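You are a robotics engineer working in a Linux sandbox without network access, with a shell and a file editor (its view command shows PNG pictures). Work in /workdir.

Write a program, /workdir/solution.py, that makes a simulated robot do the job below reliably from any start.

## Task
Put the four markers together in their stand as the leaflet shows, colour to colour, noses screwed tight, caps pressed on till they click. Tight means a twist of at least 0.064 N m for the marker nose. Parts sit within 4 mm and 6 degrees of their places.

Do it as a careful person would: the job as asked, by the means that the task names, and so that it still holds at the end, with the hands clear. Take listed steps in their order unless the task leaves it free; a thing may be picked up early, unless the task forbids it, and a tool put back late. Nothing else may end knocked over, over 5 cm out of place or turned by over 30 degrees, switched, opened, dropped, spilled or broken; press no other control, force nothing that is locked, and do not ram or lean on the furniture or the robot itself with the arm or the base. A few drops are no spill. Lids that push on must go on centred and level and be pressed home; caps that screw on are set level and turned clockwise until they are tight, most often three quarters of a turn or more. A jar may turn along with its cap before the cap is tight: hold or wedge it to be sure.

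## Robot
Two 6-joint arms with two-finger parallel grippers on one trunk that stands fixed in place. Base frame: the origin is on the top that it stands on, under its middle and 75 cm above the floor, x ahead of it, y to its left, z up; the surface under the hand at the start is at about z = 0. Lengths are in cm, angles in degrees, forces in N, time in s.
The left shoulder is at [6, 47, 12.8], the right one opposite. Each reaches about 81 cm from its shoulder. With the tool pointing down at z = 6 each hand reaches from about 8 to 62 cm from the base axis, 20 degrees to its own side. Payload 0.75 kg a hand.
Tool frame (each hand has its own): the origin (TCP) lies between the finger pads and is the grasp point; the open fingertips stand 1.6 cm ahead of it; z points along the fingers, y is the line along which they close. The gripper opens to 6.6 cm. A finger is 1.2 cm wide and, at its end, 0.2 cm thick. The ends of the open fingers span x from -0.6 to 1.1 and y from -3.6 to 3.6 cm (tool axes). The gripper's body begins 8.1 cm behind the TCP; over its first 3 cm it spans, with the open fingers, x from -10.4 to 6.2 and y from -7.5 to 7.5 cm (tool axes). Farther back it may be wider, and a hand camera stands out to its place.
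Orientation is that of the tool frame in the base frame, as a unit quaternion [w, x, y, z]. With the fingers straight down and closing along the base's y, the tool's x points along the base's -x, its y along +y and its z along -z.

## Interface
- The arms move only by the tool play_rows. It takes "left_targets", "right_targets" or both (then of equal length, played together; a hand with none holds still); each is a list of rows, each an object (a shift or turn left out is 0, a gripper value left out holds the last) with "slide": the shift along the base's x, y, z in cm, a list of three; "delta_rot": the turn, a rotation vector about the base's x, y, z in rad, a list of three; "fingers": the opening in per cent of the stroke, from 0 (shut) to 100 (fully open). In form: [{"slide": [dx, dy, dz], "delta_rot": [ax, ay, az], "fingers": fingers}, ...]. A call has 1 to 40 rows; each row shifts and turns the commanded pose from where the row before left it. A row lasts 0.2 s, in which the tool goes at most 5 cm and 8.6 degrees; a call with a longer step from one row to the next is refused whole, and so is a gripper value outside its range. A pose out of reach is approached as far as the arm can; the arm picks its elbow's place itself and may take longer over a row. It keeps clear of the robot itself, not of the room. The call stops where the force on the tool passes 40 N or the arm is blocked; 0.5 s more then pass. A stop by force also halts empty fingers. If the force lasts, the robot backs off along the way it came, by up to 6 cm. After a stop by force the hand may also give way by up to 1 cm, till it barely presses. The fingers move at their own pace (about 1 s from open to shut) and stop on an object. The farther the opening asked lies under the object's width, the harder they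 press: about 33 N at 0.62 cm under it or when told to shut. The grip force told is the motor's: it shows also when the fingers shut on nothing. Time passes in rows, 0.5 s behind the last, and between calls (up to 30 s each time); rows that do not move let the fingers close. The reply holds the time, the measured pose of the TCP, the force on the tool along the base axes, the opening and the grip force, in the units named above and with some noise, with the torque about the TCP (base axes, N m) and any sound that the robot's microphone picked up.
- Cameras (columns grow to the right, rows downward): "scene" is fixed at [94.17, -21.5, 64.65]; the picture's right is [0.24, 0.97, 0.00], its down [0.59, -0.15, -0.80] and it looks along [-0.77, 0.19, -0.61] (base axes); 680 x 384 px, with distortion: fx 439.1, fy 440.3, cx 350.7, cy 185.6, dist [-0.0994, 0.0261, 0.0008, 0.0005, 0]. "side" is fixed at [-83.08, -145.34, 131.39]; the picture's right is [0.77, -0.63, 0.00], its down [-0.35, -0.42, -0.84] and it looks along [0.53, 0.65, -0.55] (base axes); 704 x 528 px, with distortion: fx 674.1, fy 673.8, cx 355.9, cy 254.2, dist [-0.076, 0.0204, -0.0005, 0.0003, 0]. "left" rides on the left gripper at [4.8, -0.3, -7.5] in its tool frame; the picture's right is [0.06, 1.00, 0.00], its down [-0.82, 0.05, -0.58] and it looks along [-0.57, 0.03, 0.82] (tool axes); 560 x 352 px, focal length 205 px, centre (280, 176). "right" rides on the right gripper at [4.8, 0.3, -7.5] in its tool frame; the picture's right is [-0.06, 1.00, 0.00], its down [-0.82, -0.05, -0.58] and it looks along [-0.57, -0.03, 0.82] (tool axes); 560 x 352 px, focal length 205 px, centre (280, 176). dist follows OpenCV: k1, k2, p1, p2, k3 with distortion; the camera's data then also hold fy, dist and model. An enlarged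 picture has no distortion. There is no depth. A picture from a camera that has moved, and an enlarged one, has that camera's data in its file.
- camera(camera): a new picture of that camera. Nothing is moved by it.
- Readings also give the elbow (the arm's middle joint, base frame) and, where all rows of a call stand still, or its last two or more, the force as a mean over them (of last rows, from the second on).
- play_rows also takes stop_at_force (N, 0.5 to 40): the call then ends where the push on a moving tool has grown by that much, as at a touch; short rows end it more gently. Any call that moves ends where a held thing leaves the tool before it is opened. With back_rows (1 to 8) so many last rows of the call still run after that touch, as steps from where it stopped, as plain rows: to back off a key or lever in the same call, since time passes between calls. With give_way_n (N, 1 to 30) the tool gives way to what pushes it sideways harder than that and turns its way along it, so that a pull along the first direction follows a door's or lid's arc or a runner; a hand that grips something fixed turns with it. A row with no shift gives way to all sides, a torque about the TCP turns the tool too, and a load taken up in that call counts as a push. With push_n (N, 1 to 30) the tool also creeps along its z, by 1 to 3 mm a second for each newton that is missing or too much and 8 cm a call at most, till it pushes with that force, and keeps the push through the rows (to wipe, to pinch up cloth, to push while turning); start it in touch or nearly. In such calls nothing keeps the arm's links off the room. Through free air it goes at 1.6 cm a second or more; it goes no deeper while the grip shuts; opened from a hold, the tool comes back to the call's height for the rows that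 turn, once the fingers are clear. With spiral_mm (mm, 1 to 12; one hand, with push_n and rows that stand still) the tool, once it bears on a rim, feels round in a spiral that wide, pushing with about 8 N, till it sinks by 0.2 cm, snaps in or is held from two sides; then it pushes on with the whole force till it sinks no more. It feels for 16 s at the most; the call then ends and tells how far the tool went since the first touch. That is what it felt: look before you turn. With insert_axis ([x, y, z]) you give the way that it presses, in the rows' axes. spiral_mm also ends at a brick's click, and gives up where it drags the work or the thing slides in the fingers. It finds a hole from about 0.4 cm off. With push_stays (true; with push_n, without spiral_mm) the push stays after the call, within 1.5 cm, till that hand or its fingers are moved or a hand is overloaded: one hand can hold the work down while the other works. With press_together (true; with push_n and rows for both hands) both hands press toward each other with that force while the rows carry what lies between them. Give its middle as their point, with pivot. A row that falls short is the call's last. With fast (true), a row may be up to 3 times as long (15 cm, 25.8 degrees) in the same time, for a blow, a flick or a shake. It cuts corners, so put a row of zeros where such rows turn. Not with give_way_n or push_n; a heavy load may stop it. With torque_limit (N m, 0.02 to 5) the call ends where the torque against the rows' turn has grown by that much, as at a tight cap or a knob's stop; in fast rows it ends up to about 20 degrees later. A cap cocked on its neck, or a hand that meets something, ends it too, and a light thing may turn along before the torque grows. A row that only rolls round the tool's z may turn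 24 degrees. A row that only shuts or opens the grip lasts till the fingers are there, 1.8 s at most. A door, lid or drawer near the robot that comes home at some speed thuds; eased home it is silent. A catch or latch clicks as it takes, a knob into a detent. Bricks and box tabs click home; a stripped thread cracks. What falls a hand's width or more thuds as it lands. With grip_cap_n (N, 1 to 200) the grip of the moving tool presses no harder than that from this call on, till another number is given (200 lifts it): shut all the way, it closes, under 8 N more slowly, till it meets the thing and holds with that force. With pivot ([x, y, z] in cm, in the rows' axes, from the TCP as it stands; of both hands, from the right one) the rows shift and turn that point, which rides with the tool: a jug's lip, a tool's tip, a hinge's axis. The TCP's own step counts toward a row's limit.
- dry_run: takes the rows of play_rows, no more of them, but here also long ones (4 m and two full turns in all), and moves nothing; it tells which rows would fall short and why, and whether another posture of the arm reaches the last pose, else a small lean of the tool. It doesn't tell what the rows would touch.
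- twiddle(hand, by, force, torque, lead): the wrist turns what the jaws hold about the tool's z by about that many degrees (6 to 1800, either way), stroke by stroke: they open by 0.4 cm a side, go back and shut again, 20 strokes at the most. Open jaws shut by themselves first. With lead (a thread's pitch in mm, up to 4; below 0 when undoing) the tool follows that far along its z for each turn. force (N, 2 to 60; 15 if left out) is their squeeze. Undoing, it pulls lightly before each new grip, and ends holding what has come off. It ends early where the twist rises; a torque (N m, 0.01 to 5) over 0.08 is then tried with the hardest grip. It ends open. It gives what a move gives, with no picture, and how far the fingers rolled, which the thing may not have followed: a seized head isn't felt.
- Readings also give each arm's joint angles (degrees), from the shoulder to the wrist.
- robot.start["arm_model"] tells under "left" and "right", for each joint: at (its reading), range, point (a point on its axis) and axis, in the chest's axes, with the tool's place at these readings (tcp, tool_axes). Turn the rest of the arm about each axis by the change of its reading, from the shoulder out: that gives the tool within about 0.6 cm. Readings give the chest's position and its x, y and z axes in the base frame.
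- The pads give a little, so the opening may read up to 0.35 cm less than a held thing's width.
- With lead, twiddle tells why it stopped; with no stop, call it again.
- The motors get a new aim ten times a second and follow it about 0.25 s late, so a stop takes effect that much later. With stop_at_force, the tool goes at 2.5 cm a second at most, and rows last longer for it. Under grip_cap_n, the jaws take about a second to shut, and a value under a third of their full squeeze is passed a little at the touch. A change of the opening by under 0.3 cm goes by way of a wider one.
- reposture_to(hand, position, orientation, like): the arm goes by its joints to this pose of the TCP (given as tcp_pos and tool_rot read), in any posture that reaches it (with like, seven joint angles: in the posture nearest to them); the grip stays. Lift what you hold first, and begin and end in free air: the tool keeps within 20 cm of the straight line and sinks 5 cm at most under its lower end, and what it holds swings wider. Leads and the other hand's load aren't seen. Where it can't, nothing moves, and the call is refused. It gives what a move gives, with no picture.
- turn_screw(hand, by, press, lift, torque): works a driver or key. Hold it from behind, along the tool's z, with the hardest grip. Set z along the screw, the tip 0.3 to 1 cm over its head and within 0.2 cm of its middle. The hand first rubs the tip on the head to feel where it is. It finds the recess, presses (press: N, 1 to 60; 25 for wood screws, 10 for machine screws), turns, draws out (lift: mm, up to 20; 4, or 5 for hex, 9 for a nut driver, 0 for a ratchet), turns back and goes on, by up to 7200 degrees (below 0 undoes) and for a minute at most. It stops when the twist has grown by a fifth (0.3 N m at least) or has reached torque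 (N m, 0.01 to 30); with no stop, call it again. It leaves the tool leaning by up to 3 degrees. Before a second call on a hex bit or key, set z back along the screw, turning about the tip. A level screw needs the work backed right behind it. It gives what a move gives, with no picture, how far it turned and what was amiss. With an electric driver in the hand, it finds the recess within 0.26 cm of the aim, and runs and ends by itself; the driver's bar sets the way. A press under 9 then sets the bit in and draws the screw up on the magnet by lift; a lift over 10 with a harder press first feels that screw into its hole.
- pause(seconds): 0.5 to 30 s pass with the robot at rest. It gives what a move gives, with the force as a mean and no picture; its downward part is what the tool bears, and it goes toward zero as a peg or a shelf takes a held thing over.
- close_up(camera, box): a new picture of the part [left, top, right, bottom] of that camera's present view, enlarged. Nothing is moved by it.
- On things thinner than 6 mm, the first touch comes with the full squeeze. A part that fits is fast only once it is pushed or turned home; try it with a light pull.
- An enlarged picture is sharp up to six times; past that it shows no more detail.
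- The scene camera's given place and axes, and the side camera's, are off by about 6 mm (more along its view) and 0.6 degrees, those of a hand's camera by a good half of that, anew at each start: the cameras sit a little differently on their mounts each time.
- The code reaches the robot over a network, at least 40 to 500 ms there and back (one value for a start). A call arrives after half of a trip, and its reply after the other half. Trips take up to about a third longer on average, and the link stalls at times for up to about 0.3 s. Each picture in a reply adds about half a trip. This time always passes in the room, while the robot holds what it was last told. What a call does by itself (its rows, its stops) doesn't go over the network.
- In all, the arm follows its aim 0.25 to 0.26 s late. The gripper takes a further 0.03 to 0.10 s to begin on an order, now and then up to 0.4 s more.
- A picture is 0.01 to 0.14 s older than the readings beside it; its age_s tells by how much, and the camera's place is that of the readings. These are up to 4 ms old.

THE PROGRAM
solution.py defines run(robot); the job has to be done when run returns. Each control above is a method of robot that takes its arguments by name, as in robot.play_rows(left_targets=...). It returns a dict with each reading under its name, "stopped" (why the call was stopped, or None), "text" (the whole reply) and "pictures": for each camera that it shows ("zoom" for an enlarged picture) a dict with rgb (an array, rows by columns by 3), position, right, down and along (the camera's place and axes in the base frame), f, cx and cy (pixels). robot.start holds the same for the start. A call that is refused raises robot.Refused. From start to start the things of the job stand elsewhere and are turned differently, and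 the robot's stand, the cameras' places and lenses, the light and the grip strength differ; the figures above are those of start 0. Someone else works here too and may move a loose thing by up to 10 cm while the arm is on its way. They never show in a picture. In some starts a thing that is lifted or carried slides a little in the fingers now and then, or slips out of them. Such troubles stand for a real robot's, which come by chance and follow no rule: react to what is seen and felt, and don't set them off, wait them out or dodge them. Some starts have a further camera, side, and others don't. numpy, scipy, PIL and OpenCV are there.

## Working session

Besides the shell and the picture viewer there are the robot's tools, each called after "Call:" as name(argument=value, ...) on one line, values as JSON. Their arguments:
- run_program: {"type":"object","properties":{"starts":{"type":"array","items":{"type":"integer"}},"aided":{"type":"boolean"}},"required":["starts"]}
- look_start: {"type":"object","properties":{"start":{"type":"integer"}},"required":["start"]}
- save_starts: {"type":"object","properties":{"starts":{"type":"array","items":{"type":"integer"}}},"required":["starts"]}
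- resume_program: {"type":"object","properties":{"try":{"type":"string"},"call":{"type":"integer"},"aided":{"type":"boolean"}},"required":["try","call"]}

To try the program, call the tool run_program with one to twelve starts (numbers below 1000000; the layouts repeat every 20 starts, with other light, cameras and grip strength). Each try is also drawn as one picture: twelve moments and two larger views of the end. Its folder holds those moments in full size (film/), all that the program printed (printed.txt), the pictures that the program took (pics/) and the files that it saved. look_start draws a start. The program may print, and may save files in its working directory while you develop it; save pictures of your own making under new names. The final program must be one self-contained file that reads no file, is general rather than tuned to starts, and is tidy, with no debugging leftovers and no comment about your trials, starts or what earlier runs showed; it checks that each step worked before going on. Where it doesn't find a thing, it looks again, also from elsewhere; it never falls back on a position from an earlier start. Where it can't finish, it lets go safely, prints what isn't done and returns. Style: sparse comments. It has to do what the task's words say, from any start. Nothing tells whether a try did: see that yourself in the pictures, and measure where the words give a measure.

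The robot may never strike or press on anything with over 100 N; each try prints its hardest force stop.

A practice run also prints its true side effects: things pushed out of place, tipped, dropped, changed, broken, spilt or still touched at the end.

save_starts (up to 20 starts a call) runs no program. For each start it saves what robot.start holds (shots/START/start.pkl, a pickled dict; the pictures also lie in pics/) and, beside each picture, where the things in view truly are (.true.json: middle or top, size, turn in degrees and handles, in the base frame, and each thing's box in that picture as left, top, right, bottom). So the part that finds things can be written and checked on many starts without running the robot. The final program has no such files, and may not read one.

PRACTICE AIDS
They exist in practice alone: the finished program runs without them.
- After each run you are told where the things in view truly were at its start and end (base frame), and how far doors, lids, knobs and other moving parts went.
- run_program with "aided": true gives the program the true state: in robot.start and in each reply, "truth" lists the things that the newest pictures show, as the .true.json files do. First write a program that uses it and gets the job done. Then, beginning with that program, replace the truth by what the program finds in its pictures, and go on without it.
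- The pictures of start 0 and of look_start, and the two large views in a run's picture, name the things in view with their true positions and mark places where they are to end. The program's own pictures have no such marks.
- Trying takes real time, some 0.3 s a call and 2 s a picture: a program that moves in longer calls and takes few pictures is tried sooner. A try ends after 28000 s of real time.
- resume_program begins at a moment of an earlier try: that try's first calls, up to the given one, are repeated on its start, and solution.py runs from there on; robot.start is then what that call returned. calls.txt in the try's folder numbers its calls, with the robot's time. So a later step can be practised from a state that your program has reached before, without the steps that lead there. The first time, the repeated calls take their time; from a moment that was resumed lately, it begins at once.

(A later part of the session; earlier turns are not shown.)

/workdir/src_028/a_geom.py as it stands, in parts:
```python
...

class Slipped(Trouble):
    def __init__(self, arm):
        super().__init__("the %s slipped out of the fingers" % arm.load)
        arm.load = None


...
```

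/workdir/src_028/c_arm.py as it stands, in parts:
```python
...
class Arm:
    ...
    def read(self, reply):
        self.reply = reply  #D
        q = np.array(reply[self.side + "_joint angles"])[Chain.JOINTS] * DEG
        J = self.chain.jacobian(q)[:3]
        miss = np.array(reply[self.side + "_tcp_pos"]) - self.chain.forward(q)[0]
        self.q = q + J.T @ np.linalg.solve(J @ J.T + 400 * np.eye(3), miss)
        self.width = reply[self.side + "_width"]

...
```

```bash
cd /workdir; cat src/f_find.py src/j_survey.py
```

```text
# ---------------------------------------------------------------- finding things by their colours

STEP = 0.4
DEEP = False  #D


def mosaic(views, tables, z, things):
    """The table from above: the median over the views, relative to the table's own colour."""
    grid = table_grid(STEP, z)
    P = grid.reshape(-1, 3)
    layers = np.full((len(views), len(P), 3), np.inf, np.float32)
    for layer, view in zip(layers, views):
        seen = view.sees(P, things)
        layer[seen] = view.sample(view.project(P[seen])) / tables[view.camera]
    layers.sort(0)
    n, i = np.isfinite(layers[..., 0]).sum(0), np.arange(len(P))
    median = (layers[np.maximum(n - 1, 0) // 2, i] + layers[np.minimum(n // 2, len(views) - 1), i]) / 2
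    return grid, np.where(n[:, None] > 0, median, np.float32(1)).reshape(grid.shape)


def find_rectangle(grid, image, size, yaws, open_side=False):
    """Contrast, middle and yaw of the rectangle that is brightest against its surroundings."""
    n = int((np.hypot(*size) / 2 + 2.5) / STEP)
    cells = np.dstack(np.meshgrid(np.arange(-n, n + 1), np.arange(-n, n + 1))) * STEP
    best = -np.inf, None, None
    for yaw in yaws:
        local = cells @ rot_z(yaw)[:2, :2]
        out = (np.abs(local) - np.array(size) / 2).max(-1)
        inner = np.clip(0.5 - out / STEP, 0, 1)
        frame = (1 - inner) * (out < 1.5) * ((local[..., 0] < size[0] / 2) | (not open_side))
        inner *= out > -3
        response = cv2.filter2D(image, -1, np.float32(inner / inner.sum() - frame / frame.sum()), borderType=cv2.BORDER_REPLICATE)
        if response.max() > best[0]:
            best = response.max(), grid.reshape(-1, 3)[response.argmax()], yaw
    return best


def find_easel(grid, top, views, things):
    pale = np.clip(np.log(top.min(-1) + 0.01), 0, 0.3)
    contrast, at, yaw = find_rectangle(grid, pale, (3, 42), np.arange(-50, 51, 1.5) * DEG, open_side=True)
    easel = Easel(at - 1.5 * level(yaw), yaw)
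    share = refine([(v, None) for v in views], [(easel, ON_TABLE)], (10, 7, 5, 3, 3), things)[0][0]
    return easel if contrast > 0.05 and share > 0.3 else None


def find_boards(grid, top):
    """The rack, which is the darker of the two, and the peg board."""
    wood = np.clip((np.log((top[..., 1] + 0.05) / (top[..., 2] + 0.05)) - 0.05) / 0.1, 0, 1)
    wood *= (top[..., 0] > top[..., 1]) & (top[..., 2] > 0.4)
    found = []
    for _ in range(2):
        contrast, at, yaw = find_rectangle(grid, wood, Board.SIZE, np.arange(-90, 90, 2) * DEG)
        if contrast > 0.3:
            on = Board(at, yaw, False).distance(grid) < 0.3
            found.append((np.median(top[on]), at, yaw))
            wood[on] = 0
    found.sort(key=lambda board: board[0])
    return [Board(at, yaw, rails=k < len(found) - 1 or shade < 0.9) for k, (shade, at, yaw) in enumerate(found)]


def find_backdrop(grid, top):
    """For each of the COLOURS, where the table's surroundings are of that colour themselves."""
    wide = cv2.morphologyEx(np.uint8(tints(top) > 0.15), cv2.MORPH_OPEN, np.ones((13, 13), np.uint8))
    return cv2.dilate(wide, np.ones((9, 9), np.uint8))


class Votes:
    """For each pixel of a view and each of the COLOURS, how much it speaks for or against a part being there."""

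    def __init__(self, view, table, things=(), backdrop=None):
        self.view = view
        tint = cv2.morphologyEx(tints(view.img / np.float32(table)), cv2.MORPH_CLOSE, np.ones((3, 3), np.uint8))
        rays = view.rays(np.dstack(np.meshgrid(*(np.arange(1.5, n + 2, 4) for n in view.size))))
        Q = view.C + rays.reshape(-1, 3) * (view.C[2] / np.maximum(-rays[..., 2:], 0.02)).reshape(-1, 1)
        stands = [thing for thing in things if isinstance(thing, Stand)]
        bare = view.sees(Q, [thing for thing in things if thing not in stands and not isinstance(thing, Part)], margin=-4)
        plain = np.repeat(bare[:, None], 4, 1)
        if backdrop is not None:
            cell = np.round((Q[:, :2] - table_grid(STEP)[0, 0, :2]) / STEP).astype(int)
            on = np.all((cell >= 0) & (cell < backdrop.shape[1::-1]), 1)
            plain[on] &= backdrop[cell[on, 1], cell[on, 0]] == 0
            plain &= on[:, None]
            bare &= on
            for stand in stands:
                bare &= ~stand.blocks(view.C, Q)
        for stand in stands:
            on_top = stand.distance(view.C + (Q - view.C) * (1 - stand.TOP / view.C[2])) < 0.01
            plain[:, 3] &= on_top | ~stand.blocks(view.C, Q, 0.8)

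        def full(mask):
            mask = cv2.resize(np.uint8(mask.reshape(*rays.shape[:2], -1)), None, fx=4, fy=4, interpolation=cv2.INTER_NEAREST)
            return np.atleast_3d(cv2.erode(mask, np.ones((5, 5), np.uint8)))[:view.size[1], :view.size[0]]

        votes = tint * full(plain) - (1 - np.minimum(tint.sum(-1, keepdims=True), 1)) * full(bare)
        self.maps = dict(zip(COLOURS, np.ascontiguousarray(np.int16(100 * votes).transpose(2, 0, 1))))
        for stand in stands:
            for colour, ring in zip(stand.colours, stand.rings(Stand.RING + 0.3, 16)):
                self.explain(ring, colour, "black")
        for part in things:
            if isinstance(part, Part):
                self.explain(part.hull(0.25), part.colour)

    def only(self, colour):
        twin = copy.copy(self)
        twin.maps = {colour: self.maps[colour].copy()}
        return twin

    def explain(self, hull, *colours):
        """A known thing's colours speak for no other part, and it may hide any."""
        cover = self.view.cover(hull)
        for colour, votes in self.maps.items():
            votes[cover] = (np.minimum if colour in colours else np.maximum)(votes[cover], 0)

    def at(self, P, colour):
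        uv = self.view.project(P)
        return self.view.sample(uv, self.maps[colour]) * self.view.inside(uv, 0) / 100


def tally(votes, poses):
    """For poses of one part: the votes for and against it in each view, in cm2 of its outline."""
    P, A = poses[0].skin(0.5)
    o, R = np.array([p.o for p in poses]), np.array([p.R.T for p in poses])
    P, A = o[:, None] + P @ R, A @ R
    pro, contra = np.zeros((2, len(votes), len(poses)))
    for k, vote in enumerate(votes):
        value = np.maximum((A @ unit(vote.view.C - P.mean(1))[..., None])[..., 0], 0)
        value[value > 0] *= vote.at(P[value > 0], poses[0].colour)
        pro[k], contra[k] = np.maximum(value, 0).sum(1), np.maximum(-value, 0).sum(1)
    return pro, contra * poses[0].shape["plain"]


def judge(votes, part):
    """Support for the part's pose, counting its best view by half, and the share of the votes that agree."""
    pro, contra = tally(votes, [part])
    return (pro - contra).sum() - 0.5 * (pro - contra).max(initial=0), pro.sum() / max((pro + contra).sum(), 1e-6)


def likeliest(votes, poses):
    pro, contra = tally(votes, poses)
    return int((pro - contra).sum(0).argmax())


def place_part(votes, part, spot, floor, yaws=None):
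    """The best of the part's resting poses about the spot: standing, or lying toward about one of the yaws."""
    def pose(x, y, yaw):
        xy = np.array([x, y])
        return part.standing(xy, floor) if yaws is None else part.lying(xy, yaw, floor)

    def best(options):
        return options[likeliest(votes, [pose(*option) for option in options])]

    votes = [vote for vote in votes if np.abs(vote.at(spot + 2 * circle(6), part.colour)).max() > 0]
    x = np.r_[spot[:2], 0]
    if yaws is not None:
        x = best([np.r_[spot[:2] + t * part.length * level(yaw)[:2], yaw] for yaw in yaws for t in (0, -0.25, 0.25)])
    for step in (0.5, 0.5, 0.25, 0.25, 0.12, 0.06):
        turns = [0] if yaws is None else np.array([0, -2, 2]) * step / part.length
        x = best([x + d for d in itertools.product((0, -step, step), (0, -step, step), turns)])
    return pose(*x)


def peaks(votes, colour, z, count):
    grid = table_grid(STEP, z)
    total = cv2.GaussianBlur(sum(np.maximum(vote.at(grid, colour), -0.5) for vote in votes), (0, 0), 0.8)
    tops = (total >= cv2.dilate(total, np.ones((9, 9), np.uint8))) & (total > 0.6) & (TABLE_END.distance(grid) > 0)
    return list(grid[tops][np.argsort(-total[tops])[:count]])


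def find_in_rack(votes, rack, wanted):
    """Those of the wanted barrels and cartridges that stand in the rack, where each kind has a row of its own."""
    shifts = np.array(list(itertools.product(np.arange(-0.9, 1, 0.3), np.arange(-0.6, 0.7, 0.3), [0]))) @ rack.R.T
    orders = np.array(list(itertools.permutations(range(4))))
    best = -np.inf, []
    for kinds in itertools.permutations(KINDS[:2]):
        scores = np.zeros((2, 4, 4, len(shifts)))
        for row, slot, colour in np.ndindex(2, 4, 4):
            part = Part(kinds[row], COLOURS[colour])
            pro, contra = tally(votes, [part.moved(rack.slots[row, slot] + shift) for shift in shifts])
            scores[row, slot, colour] = (pro - 0.5 * contra).sum(0)
        totals = np.maximum(scores, 0)[:, range(4), orders].sum(2)
        k = totals.max(1).sum(0).argmax()
        parts = [Part(kinds[row], COLOURS[colour], rack.slots[row, slot] + shifts[k])
                 for row in range(2) for slot, colour in enumerate(orders[totals[row, :, k].argmax()])]
        best = max(best, (totals.max(1).sum(0)[k], parts), key=lambda option: option[0])
    found = []
    for part in sorted(best[1], key=lambda part: -judge(votes, part)[1]):
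        score, share = judge(votes, part)
        note("  rack", part, "%.1f %.2f" % (score, share))  #D
        if part.key in wanted and score > 2 and share > 0.5:
            found.append(part)
            for vote in votes:
                vote.explain(part.hull(0.4), part.colour)
    return found


def floors(boards, spot):
    """The heights of what a part near the spot may rest on."""
    out = {board: board.distance(spot * [1, 1, 0]) for board in boards}
    return [0.0] * int(min(out.values(), default=9) > -0.7) + [z for board in boards if out[board] < 0.7 for z in board.floors]


def find_loose(votes, colour, kinds, boards):
    """Parts of these kinds and this colour, standing or lying about, as far as the votes show them."""
    options = {kind: [] for kind in kinds}
    low, raised, high = (peaks(votes, colour, z, len(kinds) + 2) for z in (1.5, 4, 6))
    for part in (Part(kind, colour) for kind in kinds):
        places = [(spot, floor) for spot in low for floor in floors(boards, spot) if floor <= Board.TOP]
        places += [(spot, floor) for spot in raised for floor in floors(boards, spot) if floor > Board.TOP]
        options[part.kind] += [place_part(votes, part, *place, np.arange(0, 360, 20) * DEG) for place in places]
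        if part.tall:
            places = [(spot, floor) for spot in low + high for floor in floors(boards, spot) if floor <= Board.TOP]
        options[part.kind] += [place_part(votes, part, *place) for place in places]

    def claim(order):
        """Each kind in turn takes the pose with the most support that is left."""
        left, total, found = [vote.only(colour) for vote in votes], 0, []
        for kind in order:
            ranked = [(*judge(left, part), part) for part in options[kind]]
            score, _, part = max((option for option in ranked if option[1] > 0.58), key=lambda option: option[0], default=(0, 0, None))
            if score > 3:
                total += score * (0.5 if part.tall else 1)
                found.append(part)
                for vote in left:
                    vote.explain(part.hull(0.3), colour)
        return total, found

    found = max(map(claim, itertools.permutations(kinds)), key=lambda option: option[0])[1]
    note("  loose", colour, [(p, [(judge(votes, o), o) for kind in kinds for o in options[kind]]) for p in found]) if DEEP else 0  #D
    for part, vote in itertools.product(found, votes):
        vote.explain(part.hull(0.3), colour)
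    return found


def match_held(votes, part, p, R):
    """The held part where the votes put it: it may have slid in the fingers or swung about the pinch."""
    pinch, ahead = p + R @ PINCH, np.cross(R[:, 1], part.axis)

    def pose(down, forth, swing):
        turn = rot(R[:, 1] * swing / part.length)
        return part.moved(pinch + turn @ (part.o - pinch + down * part.axis + forth * ahead), turn @ part.axis)

    x = np.zeros(3)
    for step in (0.5, 0.5, 0.5, 0.25, 0.25, 0.12):
        options = x + np.array(list(itertools.product((0, -step, step), (0, -step / 2, step / 2), (0, -step, step))))
        pro, contra = tally(votes, [pose(*option) for option in options])
        x = options[((pro - contra).sum(0) - np.abs(options) @ [0.4, 0.6, 0.4]).argmax()]
    return pose(*x)


def hollowness(view, cap, things):
    """How much darker the cap's foot end is than its side, and how well the view shows that end."""
    disc = cap.o + np.vstack([r * circle(12) for r in (0.25, 0.5, 0.7)]) @ cap.R.T
    toward = unit(view.C - cap.middle)
    around = circle(24) @ cap.R.T
    side = (cap.at(np.array([1.0, 2.0, 3.0]))[:, None] + cap.radius * around[around @ toward > 0.1]).reshape(-1, 3)
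    facing = -toward @ cap.axis
    if facing < 0.3 or len(side) == 0 or view.sees(np.vstack([disc, side]), things).mean() < 0.9:
        return 0.0, 0.0
    end, wall = (np.median(view.sample(view.project(P)).max(-1)) for P in (disc, side))
    return float(np.log((wall + 3) / (end + 3))), float(facing)


def ring_colours(views, tables, stand):
    shown = np.zeros((4, 4))
    for view in views:
        for k, ring in enumerate(stand.rings(1.8, 16)):
            seen = view.sees(ring, FIXTURES)
            shown[k] += tints(view.sample(view.project(ring[seen]))[None] / np.float32(tables[view.camera]))[0].sum(0)
    return [COLOURS[k] for k in max(itertools.permutations(range(4)), key=lambda order: shown[range(4), order].sum())]


# ---------------------------------------------------------------- surveying the table

# Tool poses from which the right hand overlooks the table (x, y, z, heading, lean); the left one mirrors them.
OVERVIEW = np.array([(25, -44, 27, 5, 10), (30, -40, 25, 75, 15), (40, -24, 26, 10, 15), (28, -27, 26, -5, 10),
                     (17, -22, 27, 10, 10), (22, -24, 26, 145, 0)])
UNKNOWN = Box([30, 0, 0], np.eye(3), [20, 45, 12])


class Surveyor(Planner):
    def __init__(self, robot):
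        super().__init__(robot)
        self.tables = {}                        # the table's colour in each camera
        self.backdrop = None

    def tour(self, arm, poses):
        """Pictures from those of the poses that the hand can get to."""
        views = []
        for x, y, z, yaw, lean in poses:
            try:
                self.go(arm, arm.solve([x, y, z], attitude(yaw * DEG, lean * DEG)), 6.6)
            except Trouble:
                continue
            views.append(self.look(arm.side))
        self.park(arm)
        return views

    def overview(self, arm, jitter=0.0):
        poses = OVERVIEW + jitter * self.random.uniform(-1, 1, OVERVIEW.shape) * [8, 10, 0, 60, 10]
        return list(poses * [1, arm.chain.sign, 1, arm.chain.sign, 1])

    def around_stand(self, arm):
        out = arm.radial(self.stand.o)
        for turn, short, z in ((60, 7, 19), (0, 10, 17), (-60, 7, 19)):
            yaw = out + turn * arm.chain.sign * DEG
            p = self.stand.o + level(out) * min(-short, 46 - arm.reach(self.stand.o)) - 2 * level(yaw)
            yield p[0], p[1], z, yaw / DEG, 0

    def glances(self):
        """Pictures in which to look for the stand, the handiest first."""
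        yield self.look("scene", np.array([33.0, -4, 0]), 85)
        yield self.look("scene", np.array([25.0, 2, 0]), 45)
        if "side" in self.robot.start["pictures"]:
            yield self.look("side", np.array([25.0, 2, 0]), 55)
        for arm in self.arms.values():
            yield from self.tour(arm, self.overview(arm))

    def first_survey(self):
        """Finds the stand, calibrates both arms on it, and finds everything else."""
        self.keep_out = [UNKNOWN]
        for arm in self.arms.values():
            self.park(arm)
        for glance in self.glances():
            self.stand = find_stand(glance, FIXTURES)
            if self.stand is None:
                continue
            views = [view for arm in self.arms.values() for view in self.tour(arm, self.overview(arm) + list(self.around_stand(arm)))]
            for spread in (8, 1):
                sightings = calibrate(self.arms, self.stand, list(filter(None, (sight_stand(view, self.stand, spread) for view in views))))
                for view in views:
                    view.update()
            if min(sum(sighting[0].camera == side for sighting in sightings) for side in SIDES) >= 3:
                return self.survey(views)
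            for arm in self.arms.values():
                arm.cal = np.zeros(18)
        raise Trouble("the stand was not found")

    def survey(self, views=(), doubted=None):
        """Finds the stand, the furniture and all loose parts anew; looks from elsewhere while something is missing."""
        views = list(views)
        self.keep_out = [UNKNOWN]
        for jitter in (0, 1, 1):
            if jitter or not views:
                views = views[-10:]
                for arm in self.arms.values():
                    views += [] if arm.load else self.tour(arm, self.overview(arm, jitter))
            scene = self.look("scene", np.array([33.0, -4, 0]), 85)
            if views and self.locate_stand(views, scene) and self.take_stock([scene] + views, doubted):
                break
        self.keep_out = []

    def locate_stand(self, views, scene):
        old = self.stand
        guesses = itertools.chain([copy.copy(old)], (find_stand(view, FIXTURES) for view in [scene] + views))
        for guess in filter(None, guesses):
            if guess.R[:, 0] @ old.R[:, 0] < 0:
                guess = Stand(guess.o + 2 * Stand.ASIDE * guess.R[:, 1], heading(-guess.R[:, 0]))
            self.stand, guess.colours = guess, old.colours
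            self.square_up()
            share = refine([(view, None) for view in views], [(guess, ON_TABLE)], (10, 7, 5, 3, 3), self.screens())[0][0]
            note("stand", guess.o, heading(guess.R[:, 0]) / DEG, share)  #D
            self.stand = guess if share > 0.55 else old
            self.square_up()
            if self.stand is guess:
                refine([(scene, stiffness(0.8, 0.8))], [(guess, None)], (6, 4, 3, 2, 2), self.screens())
                return True
        return False

    def screens(self):
        return FIXTURES + [self.parts[key] for key in self.fitted]

    def votes(self, view, skip=()):
        things = [self.easel, self.stand] + FIXTURES + list(self.parts.values())
        return Votes(view, self.tables[view.camera], [thing for thing in things if thing not in skip], self.backdrop)

    def near_votes(self, view):
        """Votes for a part over the stand, in front of whatever else there is."""
        return Votes(view, self.tables[view.camera], [self.stand] + list(self.parts.values()))

    def missing(self):
        held = [arm.load.key for arm in self.arms.values() if arm.load]
        return [key for key in itertools.product(KINDS, COLOURS) if key not in self.parts and key not in held]

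    def confirm(self, votes, parts):
        """Takes those of the missing parts to be where they were last seen, against which the votes do not speak."""
        for part in parts:
            pro, contra = tally(votes, [part])
            if part.key in self.missing() and contra.sum() <= 0.4 * pro.sum():
                self.parts[part.key] = part
                for vote in votes:
                    vote.explain(part.hull(0.3), part.colour)

    def search_rack(self, votes, wanted):
        for board in self.boards:
            if board.rails and any(Part(*key).tall for key in wanted):
                self.parts.update({part.key: part for part in find_in_rack(votes, board, wanted)})

    def take_stock(self, views, doubted=None):
        """Finds furniture and loose parts in the views; False if a part is missing."""
        screens = self.screens() + [self.stand]
        if not self.tables:
            spots = table_grid(2, 0, (10, -38), (44, 14)).reshape(-1, 3)
            for camera in ("scene",) + SIDES:
                shown = [view.sample(view.project(spots[view.sees(spots, screens)])) for view in views if view.camera == camera]
                self.tables[camera] = np.median(np.vstack(shown), 0)
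            self.stand.colours = ring_colours(views, self.tables, self.stand)
        grid, top = mosaic(views, self.tables, Board.TOP, screens)
        self.easel = find_easel(grid, top, views, screens) or self.easel
        boards = find_boards(grid, top)
        self.boards = boards if len(boards) >= len(self.boards) else self.boards
        self.backdrop = find_backdrop(grid, top)
        before = [self.parts.pop(key) for key in list(self.parts) if key not in self.fitted]
        votes = [self.votes(view) for view in views]
        self.search_rack(votes, [key for key in self.missing() if key != doubted])
        self.confirm(votes, [part for part in before if part.key != doubted])
        for colour in COLOURS:
            kinds = [kind for kind, other in self.missing() if other == colour]
            for part in find_loose(votes, colour, kinds, self.boards) if kinds else []:
                self.parts[part.key] = part
        self.search_rack(votes, self.missing())
        self.confirm(votes, before)
        note("stock", self.easel.o, [b.middle for b in self.boards], self.missing(), [(str(p), p.middle.round(1).tolist()) for p in self.parts.values() if p not in before and (before or not p.upright)])  #D
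        return not self.missing()
```

```bash
cd /workdir; python3 - <<'E'
p='src/a_geom.py'
s=open(p).read()
s=s.replace('''class Slipped(Trouble):''','''class MixedUp(Trouble):
    """Two parts were taken for each other, which has been put right."""


class Slipped(Trouble):''')
open(p,'w').write(s)
E
./build.sh; cat src/d_view.py src/e_fit.py; cat tmp/e15.py
```

```text
# ---------------------------------------------------------------- pictures

def tints(img):
    """How surely each pixel shows each of the COLOURS, in a picture divided by the table's colour."""
    top = np.maximum(np.maximum(img[..., 0], img[..., 1]), img[..., 2])
    low = np.minimum(np.minimum(img[..., 0], img[..., 1]), img[..., 2])
    second = img[..., 0] + img[..., 1] + img[..., 2] - top - low
    lead = ((top - second) / (top + 0.1))[..., None] * (img == top[..., None])
    colours = np.clip((lead - np.float32([0.14, 0.07, 0.13])) / 0.16, 0, 1)
    return np.dstack([colours, np.clip((0.58 - top) / 0.25, 0, 1) * (1 - np.minimum(colours.sum(-1), 1))])


class View:
    """A picture with its camera's pose and lens, and the robot's bodies as they stood in it."""

    def __init__(self, picture, arms, camera):
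        self.camera, self.arm = camera, arms.get(camera)
        self.img = cv2.GaussianBlur(picture["rgb"].astype(np.float32), (0, 0), 0.6)
        self.size = np.array(self.img.shape[1::-1])
        self.f = np.array([picture["f"], picture.get("fy", picture["f"])], float)
        self.centre = np.array([picture["cx"], picture["cy"]]) - 0.5
        self.dist = np.array(picture["dist"], float) if picture.get("dist") is not None else None
        self.C, self.R = np.array(picture["position"], float), camera_axes(picture)
        self.others = [(arm, arm.q, arm.width) for arm in arms.values() if arm is not self.arm]
        arm = self.arm
        if arm:
            self.q, self.width = arm.q.copy(), arm.width
            R, weight = self.R @ arm.eye_axes.T, np.array([1, 1, 1, 60, 60, 60.0])
            for _ in range(2):
                p0, R0 = arm.chain.forward(self.q)
                J = arm.chain.jacobian(self.q) * weight[:, None]
                miss = np.r_[self.C - arm.eye_shift - R @ arm.eye - p0, rotvec(R @ R0.T)] * weight
                self.q += np.linalg.solve(J.T @ J + np.eye(6), J.T @ miss)
        self.update()

    def update(self):
        self.screens = [Balls(arm.balls(q, width)) for arm, q, width in self.others]
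        if self.arm:
            self.C, self.R = self.arm.camera_pose(self.q)
            p, R = self.arm.pose(self.q)
            self.grasp = (p - self.C) @ self.R, self.R.T @ R

    @property
    def tool(self):
        return self.C + self.R @ self.grasp[0], self.R @ self.grasp[1]

    def project(self, X):
        Y = (np.asarray(X) - self.C) @ self.R
        u = Y[..., :2] / np.maximum(Y[..., 2:], 1e-3)
        if self.dist is not None:
            k1, k2, p1, p2, k3 = self.dist
            x, y = u[..., 0], u[..., 1]
            r = np.minimum(x * x + y * y, 1.5)
            g = 1 + r * (k1 + r * (k2 + r * k3))
            u = np.stack([x * g + 2 * p1 * x * y + p2 * (r + 2 * x * x), y * g + p1 * (r + 2 * y * y) + 2 * p2 * x * y], -1)
        return u * self.f + self.centre

    def rays(self, uv):
        u = (np.asarray(uv, float) - self.centre) / self.f
        if self.dist is not None:
            u = cv2.undistortPoints(u.reshape(-1, 1, 2), np.eye(3), self.dist).reshape(u.shape)
        return unit(np.concatenate([u, np.ones_like(u[..., :1])], -1) @ self.R.T)

    def inside(self, uv, margin=2):
        return np.all((uv >= margin) & (uv <= self.size - 1 - margin), -1)

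    def sample(self, uv, img=None):
        img = self.img if img is None else img
        flat = np.asarray(uv, np.float32).reshape(-1, 2)
        pad = np.zeros((-len(flat) % 1024 + 1024, 2), np.float32)
        out = cv2.remap(img, np.vstack([flat, pad]).reshape(-1, 1024, 2), None, cv2.INTER_LINEAR, borderMode=cv2.BORDER_REPLICATE)
        return out.reshape((-1,) + img.shape[2:])[:len(flat)].reshape(uv.shape[:-1] + img.shape[2:])

    def behind_fingers(self, P):
        p, R = self.tool
        eye, d = (self.C - p) @ R, unit(P - self.C) @ R
        hit = np.zeros(len(P), bool)
        for x in (-2.5, -1.5, -0.6, 0.0, 0.5, 1.0, 1.5, 2.1, 2.8):
            t = (x - eye[0]) / np.minimum(d[:, 0], -1e-3)
            inner, back = np.abs(eye[1] + t * d[:, 1]) - self.width / 2, 1.8 - eye[2] - t * d[:, 2]
            hit |= ((back > 0) & (x > -0.1 - 0.48 * back) & (x < 1.05 + 0.3 * back)
                    & (inner > -0.15) & (inner < 0.5 + 0.6 * back))
        return hit

    def sees(self, P, things=(), margin=3):
        """Which points lie in the picture and behind neither the robot nor the things."""
        seen = self.inside(self.project(P), margin)
        if self.arm:
            seen[seen] = ~self.behind_fingers(P[seen])
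        for thing in self.screens + list(things):
            seen[seen] = ~thing.blocks(self.C, P[seen])
        return seen

    def cover(self, P):
        """The pixels inside the hull of the points."""
        mask = np.zeros(self.img.shape[:2], np.uint8)
        if np.all((P - self.C) @ self.R[:, 2] > 1):
            cv2.fillConvexPoly(mask, cv2.convexHull(np.round(self.project(P)).astype(np.int32)), 1)
        return mask > 0


# ---------------------------------------------------------------- fitting outlines to pictures

def stiffness(shift, turn, frame=np.eye(3), lever=np.zeros(3)):
    """Information matrix of a pose from its spreads (cm, degrees) along the axes of frame, at lever from its origin."""
    W = np.zeros((6, 6))
    W[:3, :3] = frame @ np.diag(np.broadcast_to(shift, 3) ** -2.0) @ frame.T
    W[3:, 3:] = frame @ np.diag((np.broadcast_to(turn, 3) * DEG) ** -2.0) @ frame.T
    M = np.eye(6)
    M[:3, 3:] = np.cross(np.eye(3), lever).T
    return M.T @ W @ M


ON_TABLE = stiffness([1, 1, 1e-3], [1e-3, 1e-3, 2])


def find_edges(view, uv, normal, step, reach):
    """Offsets along the normals to the likeliest edges, their strengths and the sign of their step in brightness."""
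    s = np.arange(-reach - 1.5, reach + 1.6, 0.5)
    side = normal[:, ::-1] * [1, -1]
    line = uv[:, None] + s[None, :, None] * normal[:, None]
    v = sum(view.sample(line + k * side[:, None]) for k in (-1, 0, 1)) / 3
    d = v[:, 2:] - v[:, :-2]
    grey = d.mean(-1)
    g = np.sqrt(grey ** 2 + 3 * ((d - grey[..., None]) ** 2).mean(-1))
    dark = v.min(-1)
    wrong = step[:, None] * (dark[:, 2:] - dark[:, :-2]) < 0
    s = s[1:-1]
    peak = np.zeros(g.shape, bool)
    peak[:, 1:-1] = (g[:, 1:-1] >= g[:, :-2]) & (g[:, 1:-1] >= g[:, 2:])
    score = np.sqrt(g) * np.exp(-0.5 * (s / (0.8 * reach)) ** 2) * peak * ~wrong
    i, j = np.arange(len(uv)), np.clip(score.argmax(1), 1, len(s) - 2)
    a, b, c = g[i, j - 1], g[i, j], g[i, j + 1]
    offset = s[j] + np.clip(0.25 * (a - c) / np.minimum(a - 2 * b + c, -1e-6), -0.25, 0.25)
    return offset, np.where(score[i, j] > 0, b, 0), np.sign(grey[i, j])


def refine(views, bodies, reaches, others=(), shifts=()):
    """Fits cameras and bodies, each given as (thing, stiffness or None to hold it), to the edges in the views.

    The search starts with the cameras moved by the shifts.
    Returns the share of each body's outline that was matched, its count of points and the information matrix."""
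    things = [(b, W, "o") for b, W in bodies] + [(v, W, "C") for v, W in views]
    n = 6 * len(things) + len(views)
    prior = np.eye(n) * 1e12
    for k, (_, W, _) in enumerate(things):
        if W is not None:
            prior[6 * k:6 * k + 6, 6 * k:6 * k + 6] = W
    prior[-len(views):, -len(views):] = np.eye(len(views)) / 0.2 ** 2
    moved = np.zeros(n)
    for k, shift in enumerate(shifts, len(bodies)):
        things[k][0].C, moved[6 * k:6 * k + 3] = things[k][0].C + shift, shift
    screens = [b for b, _ in bodies] + list(others)
    for reach in reaches:
        A, y, strength, owner = [np.zeros((0, n))], [np.zeros(0)], [np.zeros(0)], [np.zeros(0, int)]
        for j, (view, _) in enumerate(views):
            for k, (body, _) in enumerate(bodies):
                outline = body.outline(view.C)
                keep = view.sees(outline[0], [s for s in screens if s is not body])
                if not keep.any():
                    continue
                P, T, N, step = (a[keep] for a in outline)
                uv = view.project(P)
                D = np.stack([view.project(P + 1e-3 * e) - uv for e in np.eye(3)], -1) / 1e-3
                normal = unit(np.einsum("nij,nj->ni", D, T))[:, ::-1] * [1, -1]
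                normal *= np.where(np.einsum("ni,nij,nj->n", normal, D, N) < 0, -1, 1)[:, None]
                offset, g, sign = find_edges(view, uv, normal, step, reach)
                G = np.einsum("ni,nij->nj", normal, D)
                J = np.zeros((len(P), n))
                c = 6 * (len(bodies) + j)
                J[:, 6 * k:6 * k + 6] = np.hstack([G, np.cross(P - body.o, G)])
                J[:, c:c + 6] = -np.hstack([G, np.cross(P - view.C, G)])
                J[:, j - len(views)] = sign
                A.append(J)
                y.append(offset - sign * moved[j - len(views)])
                strength.append(g)
                owner.append(np.full(len(P), k))
        A, y, strength, owner = np.vstack(A), np.concatenate(y), np.concatenate(strength), np.concatenate(owner)
        trust = np.clip(strength / 6 - 0.2, 0, 1) / (0.25 * reach) ** 2
        x = np.zeros(n)
        for scale in (0.6, 0.4, 0.25, 0.2, 0.2):
            w = trust / (1 + ((y - A @ x) / (scale * reach)) ** 2) ** 2
            H = A.T @ (A * w[:, None])
            x = np.linalg.solve(H + prior, A.T @ (w * y) - prior @ moved)
        moved += x
        for k, (thing, W, name) in enumerate(things):
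            if W is not None:
                setattr(thing, name, getattr(thing, name) + x[6 * k:6 * k + 3])
                thing.R = rot(x[6 * k + 3:6 * k + 6]) @ thing.R
    good = (np.abs(y - A @ x) < 0.4 * reaches[-1]) & (strength > 2.5)
    counts = [int((owner == k).sum()) for k in range(len(bodies))]
    return [float(good[owner == k].sum() / max(c, 1)) for k, c in enumerate(counts)], counts, H


def table_grid(step, z=0.0, low=(0, -54), high=(72, 50)):
    x, y = np.meshgrid(np.arange(low[0], high[0], step), np.arange(low[1], high[1], step))
    return np.stack([x, y, np.full(x.shape, z)], -1)


def shifted(image, by):
    return cv2.warpAffine(image, np.float32([[1, 0, -by[0]], [0, 1, -by[1]]]), image.shape[::-1])


def find_stand(view, things=()):
    """The stand by its row of four rings, or None."""
    step = 0.25
    grid = table_grid(step, Stand.TOP, high=(62, 40))
    seen = view.sees(grid.reshape(-1, 3), things).reshape(grid.shape[:2]).astype(np.float32)
    light = np.log(view.sample(view.project(grid), view.img.min(-1)) + 10)
    ring = np.zeros_like(light)
    for d in circle(16) / step:
        rise = np.clip(shifted(light, 2.65 * d) - shifted(light, 1.8 * d), -0.25, 0.25) / 0.25
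        ring += rise * shifted(seen, 2.65 * d) * shifted(seen, 1.8 * d) / 16
    best = 0.5, None, None
    for yaw in np.arange(0, np.pi, 1.5 * DEG):
        four = np.array([shifted(ring, (i - 1.5) * Stand.PITCH * level(yaw) / step) for i in range(4)])
        row = 0.7 * four.min(0) + 0.3 * four.mean(0)
        if row.max() > best[0]:
            best = row.max(), grid.reshape(-1, 3)[row.argmax()], yaw
    if best[1] is None:
        return None
    stands = [Stand(best[1] - Stand.ASIDE * level(yaw + np.pi / 2), yaw) for yaw in (best[2], best[2] + np.pi)]
    scale = view.f[0] / norm(view.C - best[1])
    shares = [refine([(view, None)], [(s, stiffness([0.15, 0.15, 1e-3], [1e-3, 1e-3, 1]))],
                     [max(2, 0.3 * scale)] * 3, things)[0][0] for s in stands]
    return stands[int(np.argmax(shares))]


def ring_contrast(view, P):
    """For each set of points on the stand's rings and just outside them, how much lighter the latter are."""
    uv = view.project(P)
    ring, top = np.swapaxes(view.sample(uv, view.img.min(-1)), 0, 1)
    seen = view.inside(uv).all(1) & ((ring > 0.3 * np.percentile(ring, 75)) | (ring < top))
    return (np.clip((top - ring) / (ring + top + 20), -0.2, 0.2) * seen).sum(1)


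def ring_shift(view, stand, things):
    """The camera's shift across its view that brings the stand's rings to where they show."""
    P = np.array([stand.rings(r, 24).reshape(-1, 3) for r in (1.9, 2.45)])
    P = P[:, view.sees(P[0], things) & view.sees(P[1], things)]
    if P.shape[1] < 12:
        return np.zeros(3)
    shifts = np.array(list(itertools.product(np.arange(-1.5, 1.6, 0.15), repeat=2))) @ view.R[:, :2].T
    return shifts[np.argmax(ring_contrast(view, P - shifts[:, None, None]) - 0.03 * P.shape[1] * np.linalg.norm(shifts, axis=1))]


def outline_shift(view, bodies, things):
    """The camera's shift across its view from which most of the bodies' outlines can be matched."""
    def matched(shift):
        trial = [(copy.copy(view), stiffness(0.25, 0.35))]
        shares, counts, _ = refine(trial, [(body, None) for body in bodies], (7, 5, 3), things, [shift])
        return np.dot(shares, counts) / max(sum(counts), 1) - 0.1 * norm(shift)

    return max(np.array(list(itertools.product(np.linspace(-0.7, 0.7, 5), repeat=2))) @ view.R[:, :2].T, key=matched)


def sight_stand(view, stand, spread, things=()):
    """Finds the camera's pose against the stand; returns it with its information matrix, or None."""
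    view = copy.copy(view)
    grid = np.arange(-spread, spread + 0.1, 1.0)
    turns = np.array(list(itertools.product(grid, grid, grid[::2] / 2))) * DEG
    P = np.array([stand.rings(1.8, 16), stand.rings(2.65, 16)]).reshape(2, -1, 3) - view.C
    contrast = ring_contrast(view, view.C + np.array([P @ rot(turn) for turn in turns]))
    view.R = rot(turns[np.argmax(contrast - 3 * np.linalg.norm(turns, axis=1))]) @ view.R
    share, count, H = refine([(view, stiffness(1.5, 4))], [(stand, None)], (6, 5, 4, 3, 2, 2, 2), things)
    if share[0] < 0.6 or share[0] * count[0] < 100:
        return None
    H = H[6:, 6:]
    H = H[:6, :6] - np.outer(H[:6, 6], H[:6, 6]) / (H[6, 6] + 25)
    cover = np.linalg.inv(H + stiffness(3, 8)) + np.diag([0.015] * 3 + [0.04 * DEG] * 3) ** 2
    return view, (view.C - stand.o) @ stand.R, stand.R.T @ view.R, np.linalg.inv(np.linalg.cholesky(cover))


def calibrate(arms, stand, sightings):
    """Sets the joint offsets, camera mounts and stand's pose that best explain the sightings; returns the sightings that agree."""
    spread = np.r_[np.array([2, 2, 2, 4, 3, 2]) * DEG, [0.3] * 3, [0.35 * DEG] * 3, np.array([0.01, 0.4, 0.4, 0.4, 0.6, 0.01]) * DEG]
    spread = np.r_[spread, spread, 3, 3, 5 * DEG]
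    centre = np.r_[np.zeros(36), stand.o[:2], heading(stand.R[:, 0])]

    def miss(x, sighting):
        view, C, R, root = sighting
        k = 18 * SIDES.index(view.camera)
        at, axes = view.arm.camera_pose(view.q, x[k:k + 18])
        turn = rot_z(x[38])
        return root @ np.r_[turn @ C + [x[36], x[37], stand.TOP] - at, rotvec(turn @ R @ axes.T)]

    def fit(kept):
        x = np.r_[arms["left"].cal, arms["right"].cal, centre[36:]]
        for scale in (1e3, 30, 10, 4, 4):
            H, b = np.diag(spread ** -2.0), (centre - x) / spread ** 2
            for sighting in kept:
                r = miss(x, sighting)
                J = np.zeros((6, 39))
                k = 18 * SIDES.index(sighting[0].camera)
                for i in list(range(k, k + 18)) + [36, 37, 38]:
                    J[:, i] = (miss(x + 1e-5 * np.eye(39)[i], sighting) - r) / 1e-5
                w = 1 / (1 + (norm(r) / scale) ** 2)
                H, b = H + w * J.T @ J, b - w * J.T @ r
            x = x + np.linalg.solve(H, b)
        return x, np.array([norm(miss(x, sighting)) for sighting in kept]), kept

    x, misses, kept = fit(sightings)
    while np.any(misses > 6):
        note("  calibration", misses.round(1))  #D
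        trials = [fit(kept[:k] + kept[k + 1:]) for k in np.flatnonzero(misses > 6)]
        x, misses, kept = min(trials, key=lambda trial: trial[1].sum())
    arms["left"].cal, arms["right"].cal = x[:18], x[18:36]
    stand.o, stand.R = np.array([x[36], x[37], stand.TOP]), rot_z(x[38])
    note("calibration", misses.round(1), stand.o)  #D
    return kept
# replay of every take_stock against truth: e15.py run:start ...
from lg import *
import dev,re
OUT=[]
dev.note=lambda *a:OUT.append(a)
NAME={'barrel':'marker barrel','cartridge':'ink cartridge','nose':'marker nose','cap':'nib cap'}
dev.DEEP=True;M=[]
only_first='first' in sys.argv
for r in [a for a in sys.argv[1:] if ':' in a]:
    start,log=load(r);L=open('/workdir/runs/%03d_start%s/notes.txt'%(int(r.split(':')[0]),r.split(':')[1])).read().split('\n')
    doubted=None;last=0
    for l in L:
        m=re.search(r'TROUBLE .*?(\w+) (barrel|cartridge|nose|cap)',l)
        if m: doubted=(m[2],m[1])
        m=re.search(r' p(\d+) stock',l)
        if not m: continue
        k=int(m[1]);j=state(start,log[k]);V=[]
        if not j.stand.colours: j.tables={}
        i=k-1
        while log[i]['cam'] in SIDES and log[i]['pic']['f']<210 and i>0 and (doubted is None or len(V)<12): i-=1;V.append(i+1)
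        W=[]
        for i in V[::-1]:
            setarms(j,log[i],cal=False);W.append(View(unpack(log[i]),j.arms,log[i]['cam']))
        setarms(j,log[k]);scene=View(unpack(log[k]),j.arms,'scene')
        OUT.clear();t=time.time();j.locate_stand(W,scene);j.take_stock([scene]+W,doubted);t=time.time()-t
        T={}
        for e in log[k-len(V):k+1]:
            for x in e['truth'] or []: T[x['name'],tuple(np.round(x['centre']))]=x
        after={p[:2]:Part(*p) for p in log[k+1]['parts']} if k+1<len(log) else {}
        bad=[];off=np.median([min((np.array(x['centre'])-p.middle for x in T.values() if x['name']==NAME[p.kind]),key=norm) for p in j.parts.values() if p.kind!='cap'],0)
        for key,p in j.parts.items():
            if key in j.fitted: continue
            d=min([norm(np.array(x['centre'])-p.middle-off) for x in T.values() if x['name']==NAME[p.kind]],default=99)
            o=after.get(key);ch=o is None or norm(o.middle-p.middle)>0.5 or o.axis@p.axis<0.8 and p.kind!='cap'
            if d>0.8 and key!=('cap','green') or ch: bad.append('%s %s d%.1f %s'%(p,p.middle.round(1),d,'(was %s)'%(o and o.middle.round(1)) if ch else ''))
        print(r,k,doubted and doubted[::-1],len(V),'%.0fs'%t,j.missing(),bad,flush=True)
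        for o in OUT:
            if o[0]=='  loose':
                for p,al in o[2]:
                    me=[x for x in al if x[1] is p][0][0]
                    riv=max([x[0][0] for x in al if x[1].kind!=p.kind and norm(x[1].middle-p.middle)<3],default=0)
                    row=[me[0],me[1],me[0]-riv];M.append(row+[p.colour=='black'])
                    if row[2]<0 or row[1]<0.72: print('     ',p,p.upright,np.round(row,2))
        if only_first: break
M=np.array(M)
for k in(0,1): print(k,np.percentile(M[M[:,3]==k][:,:3],[0,5,50],0))
```

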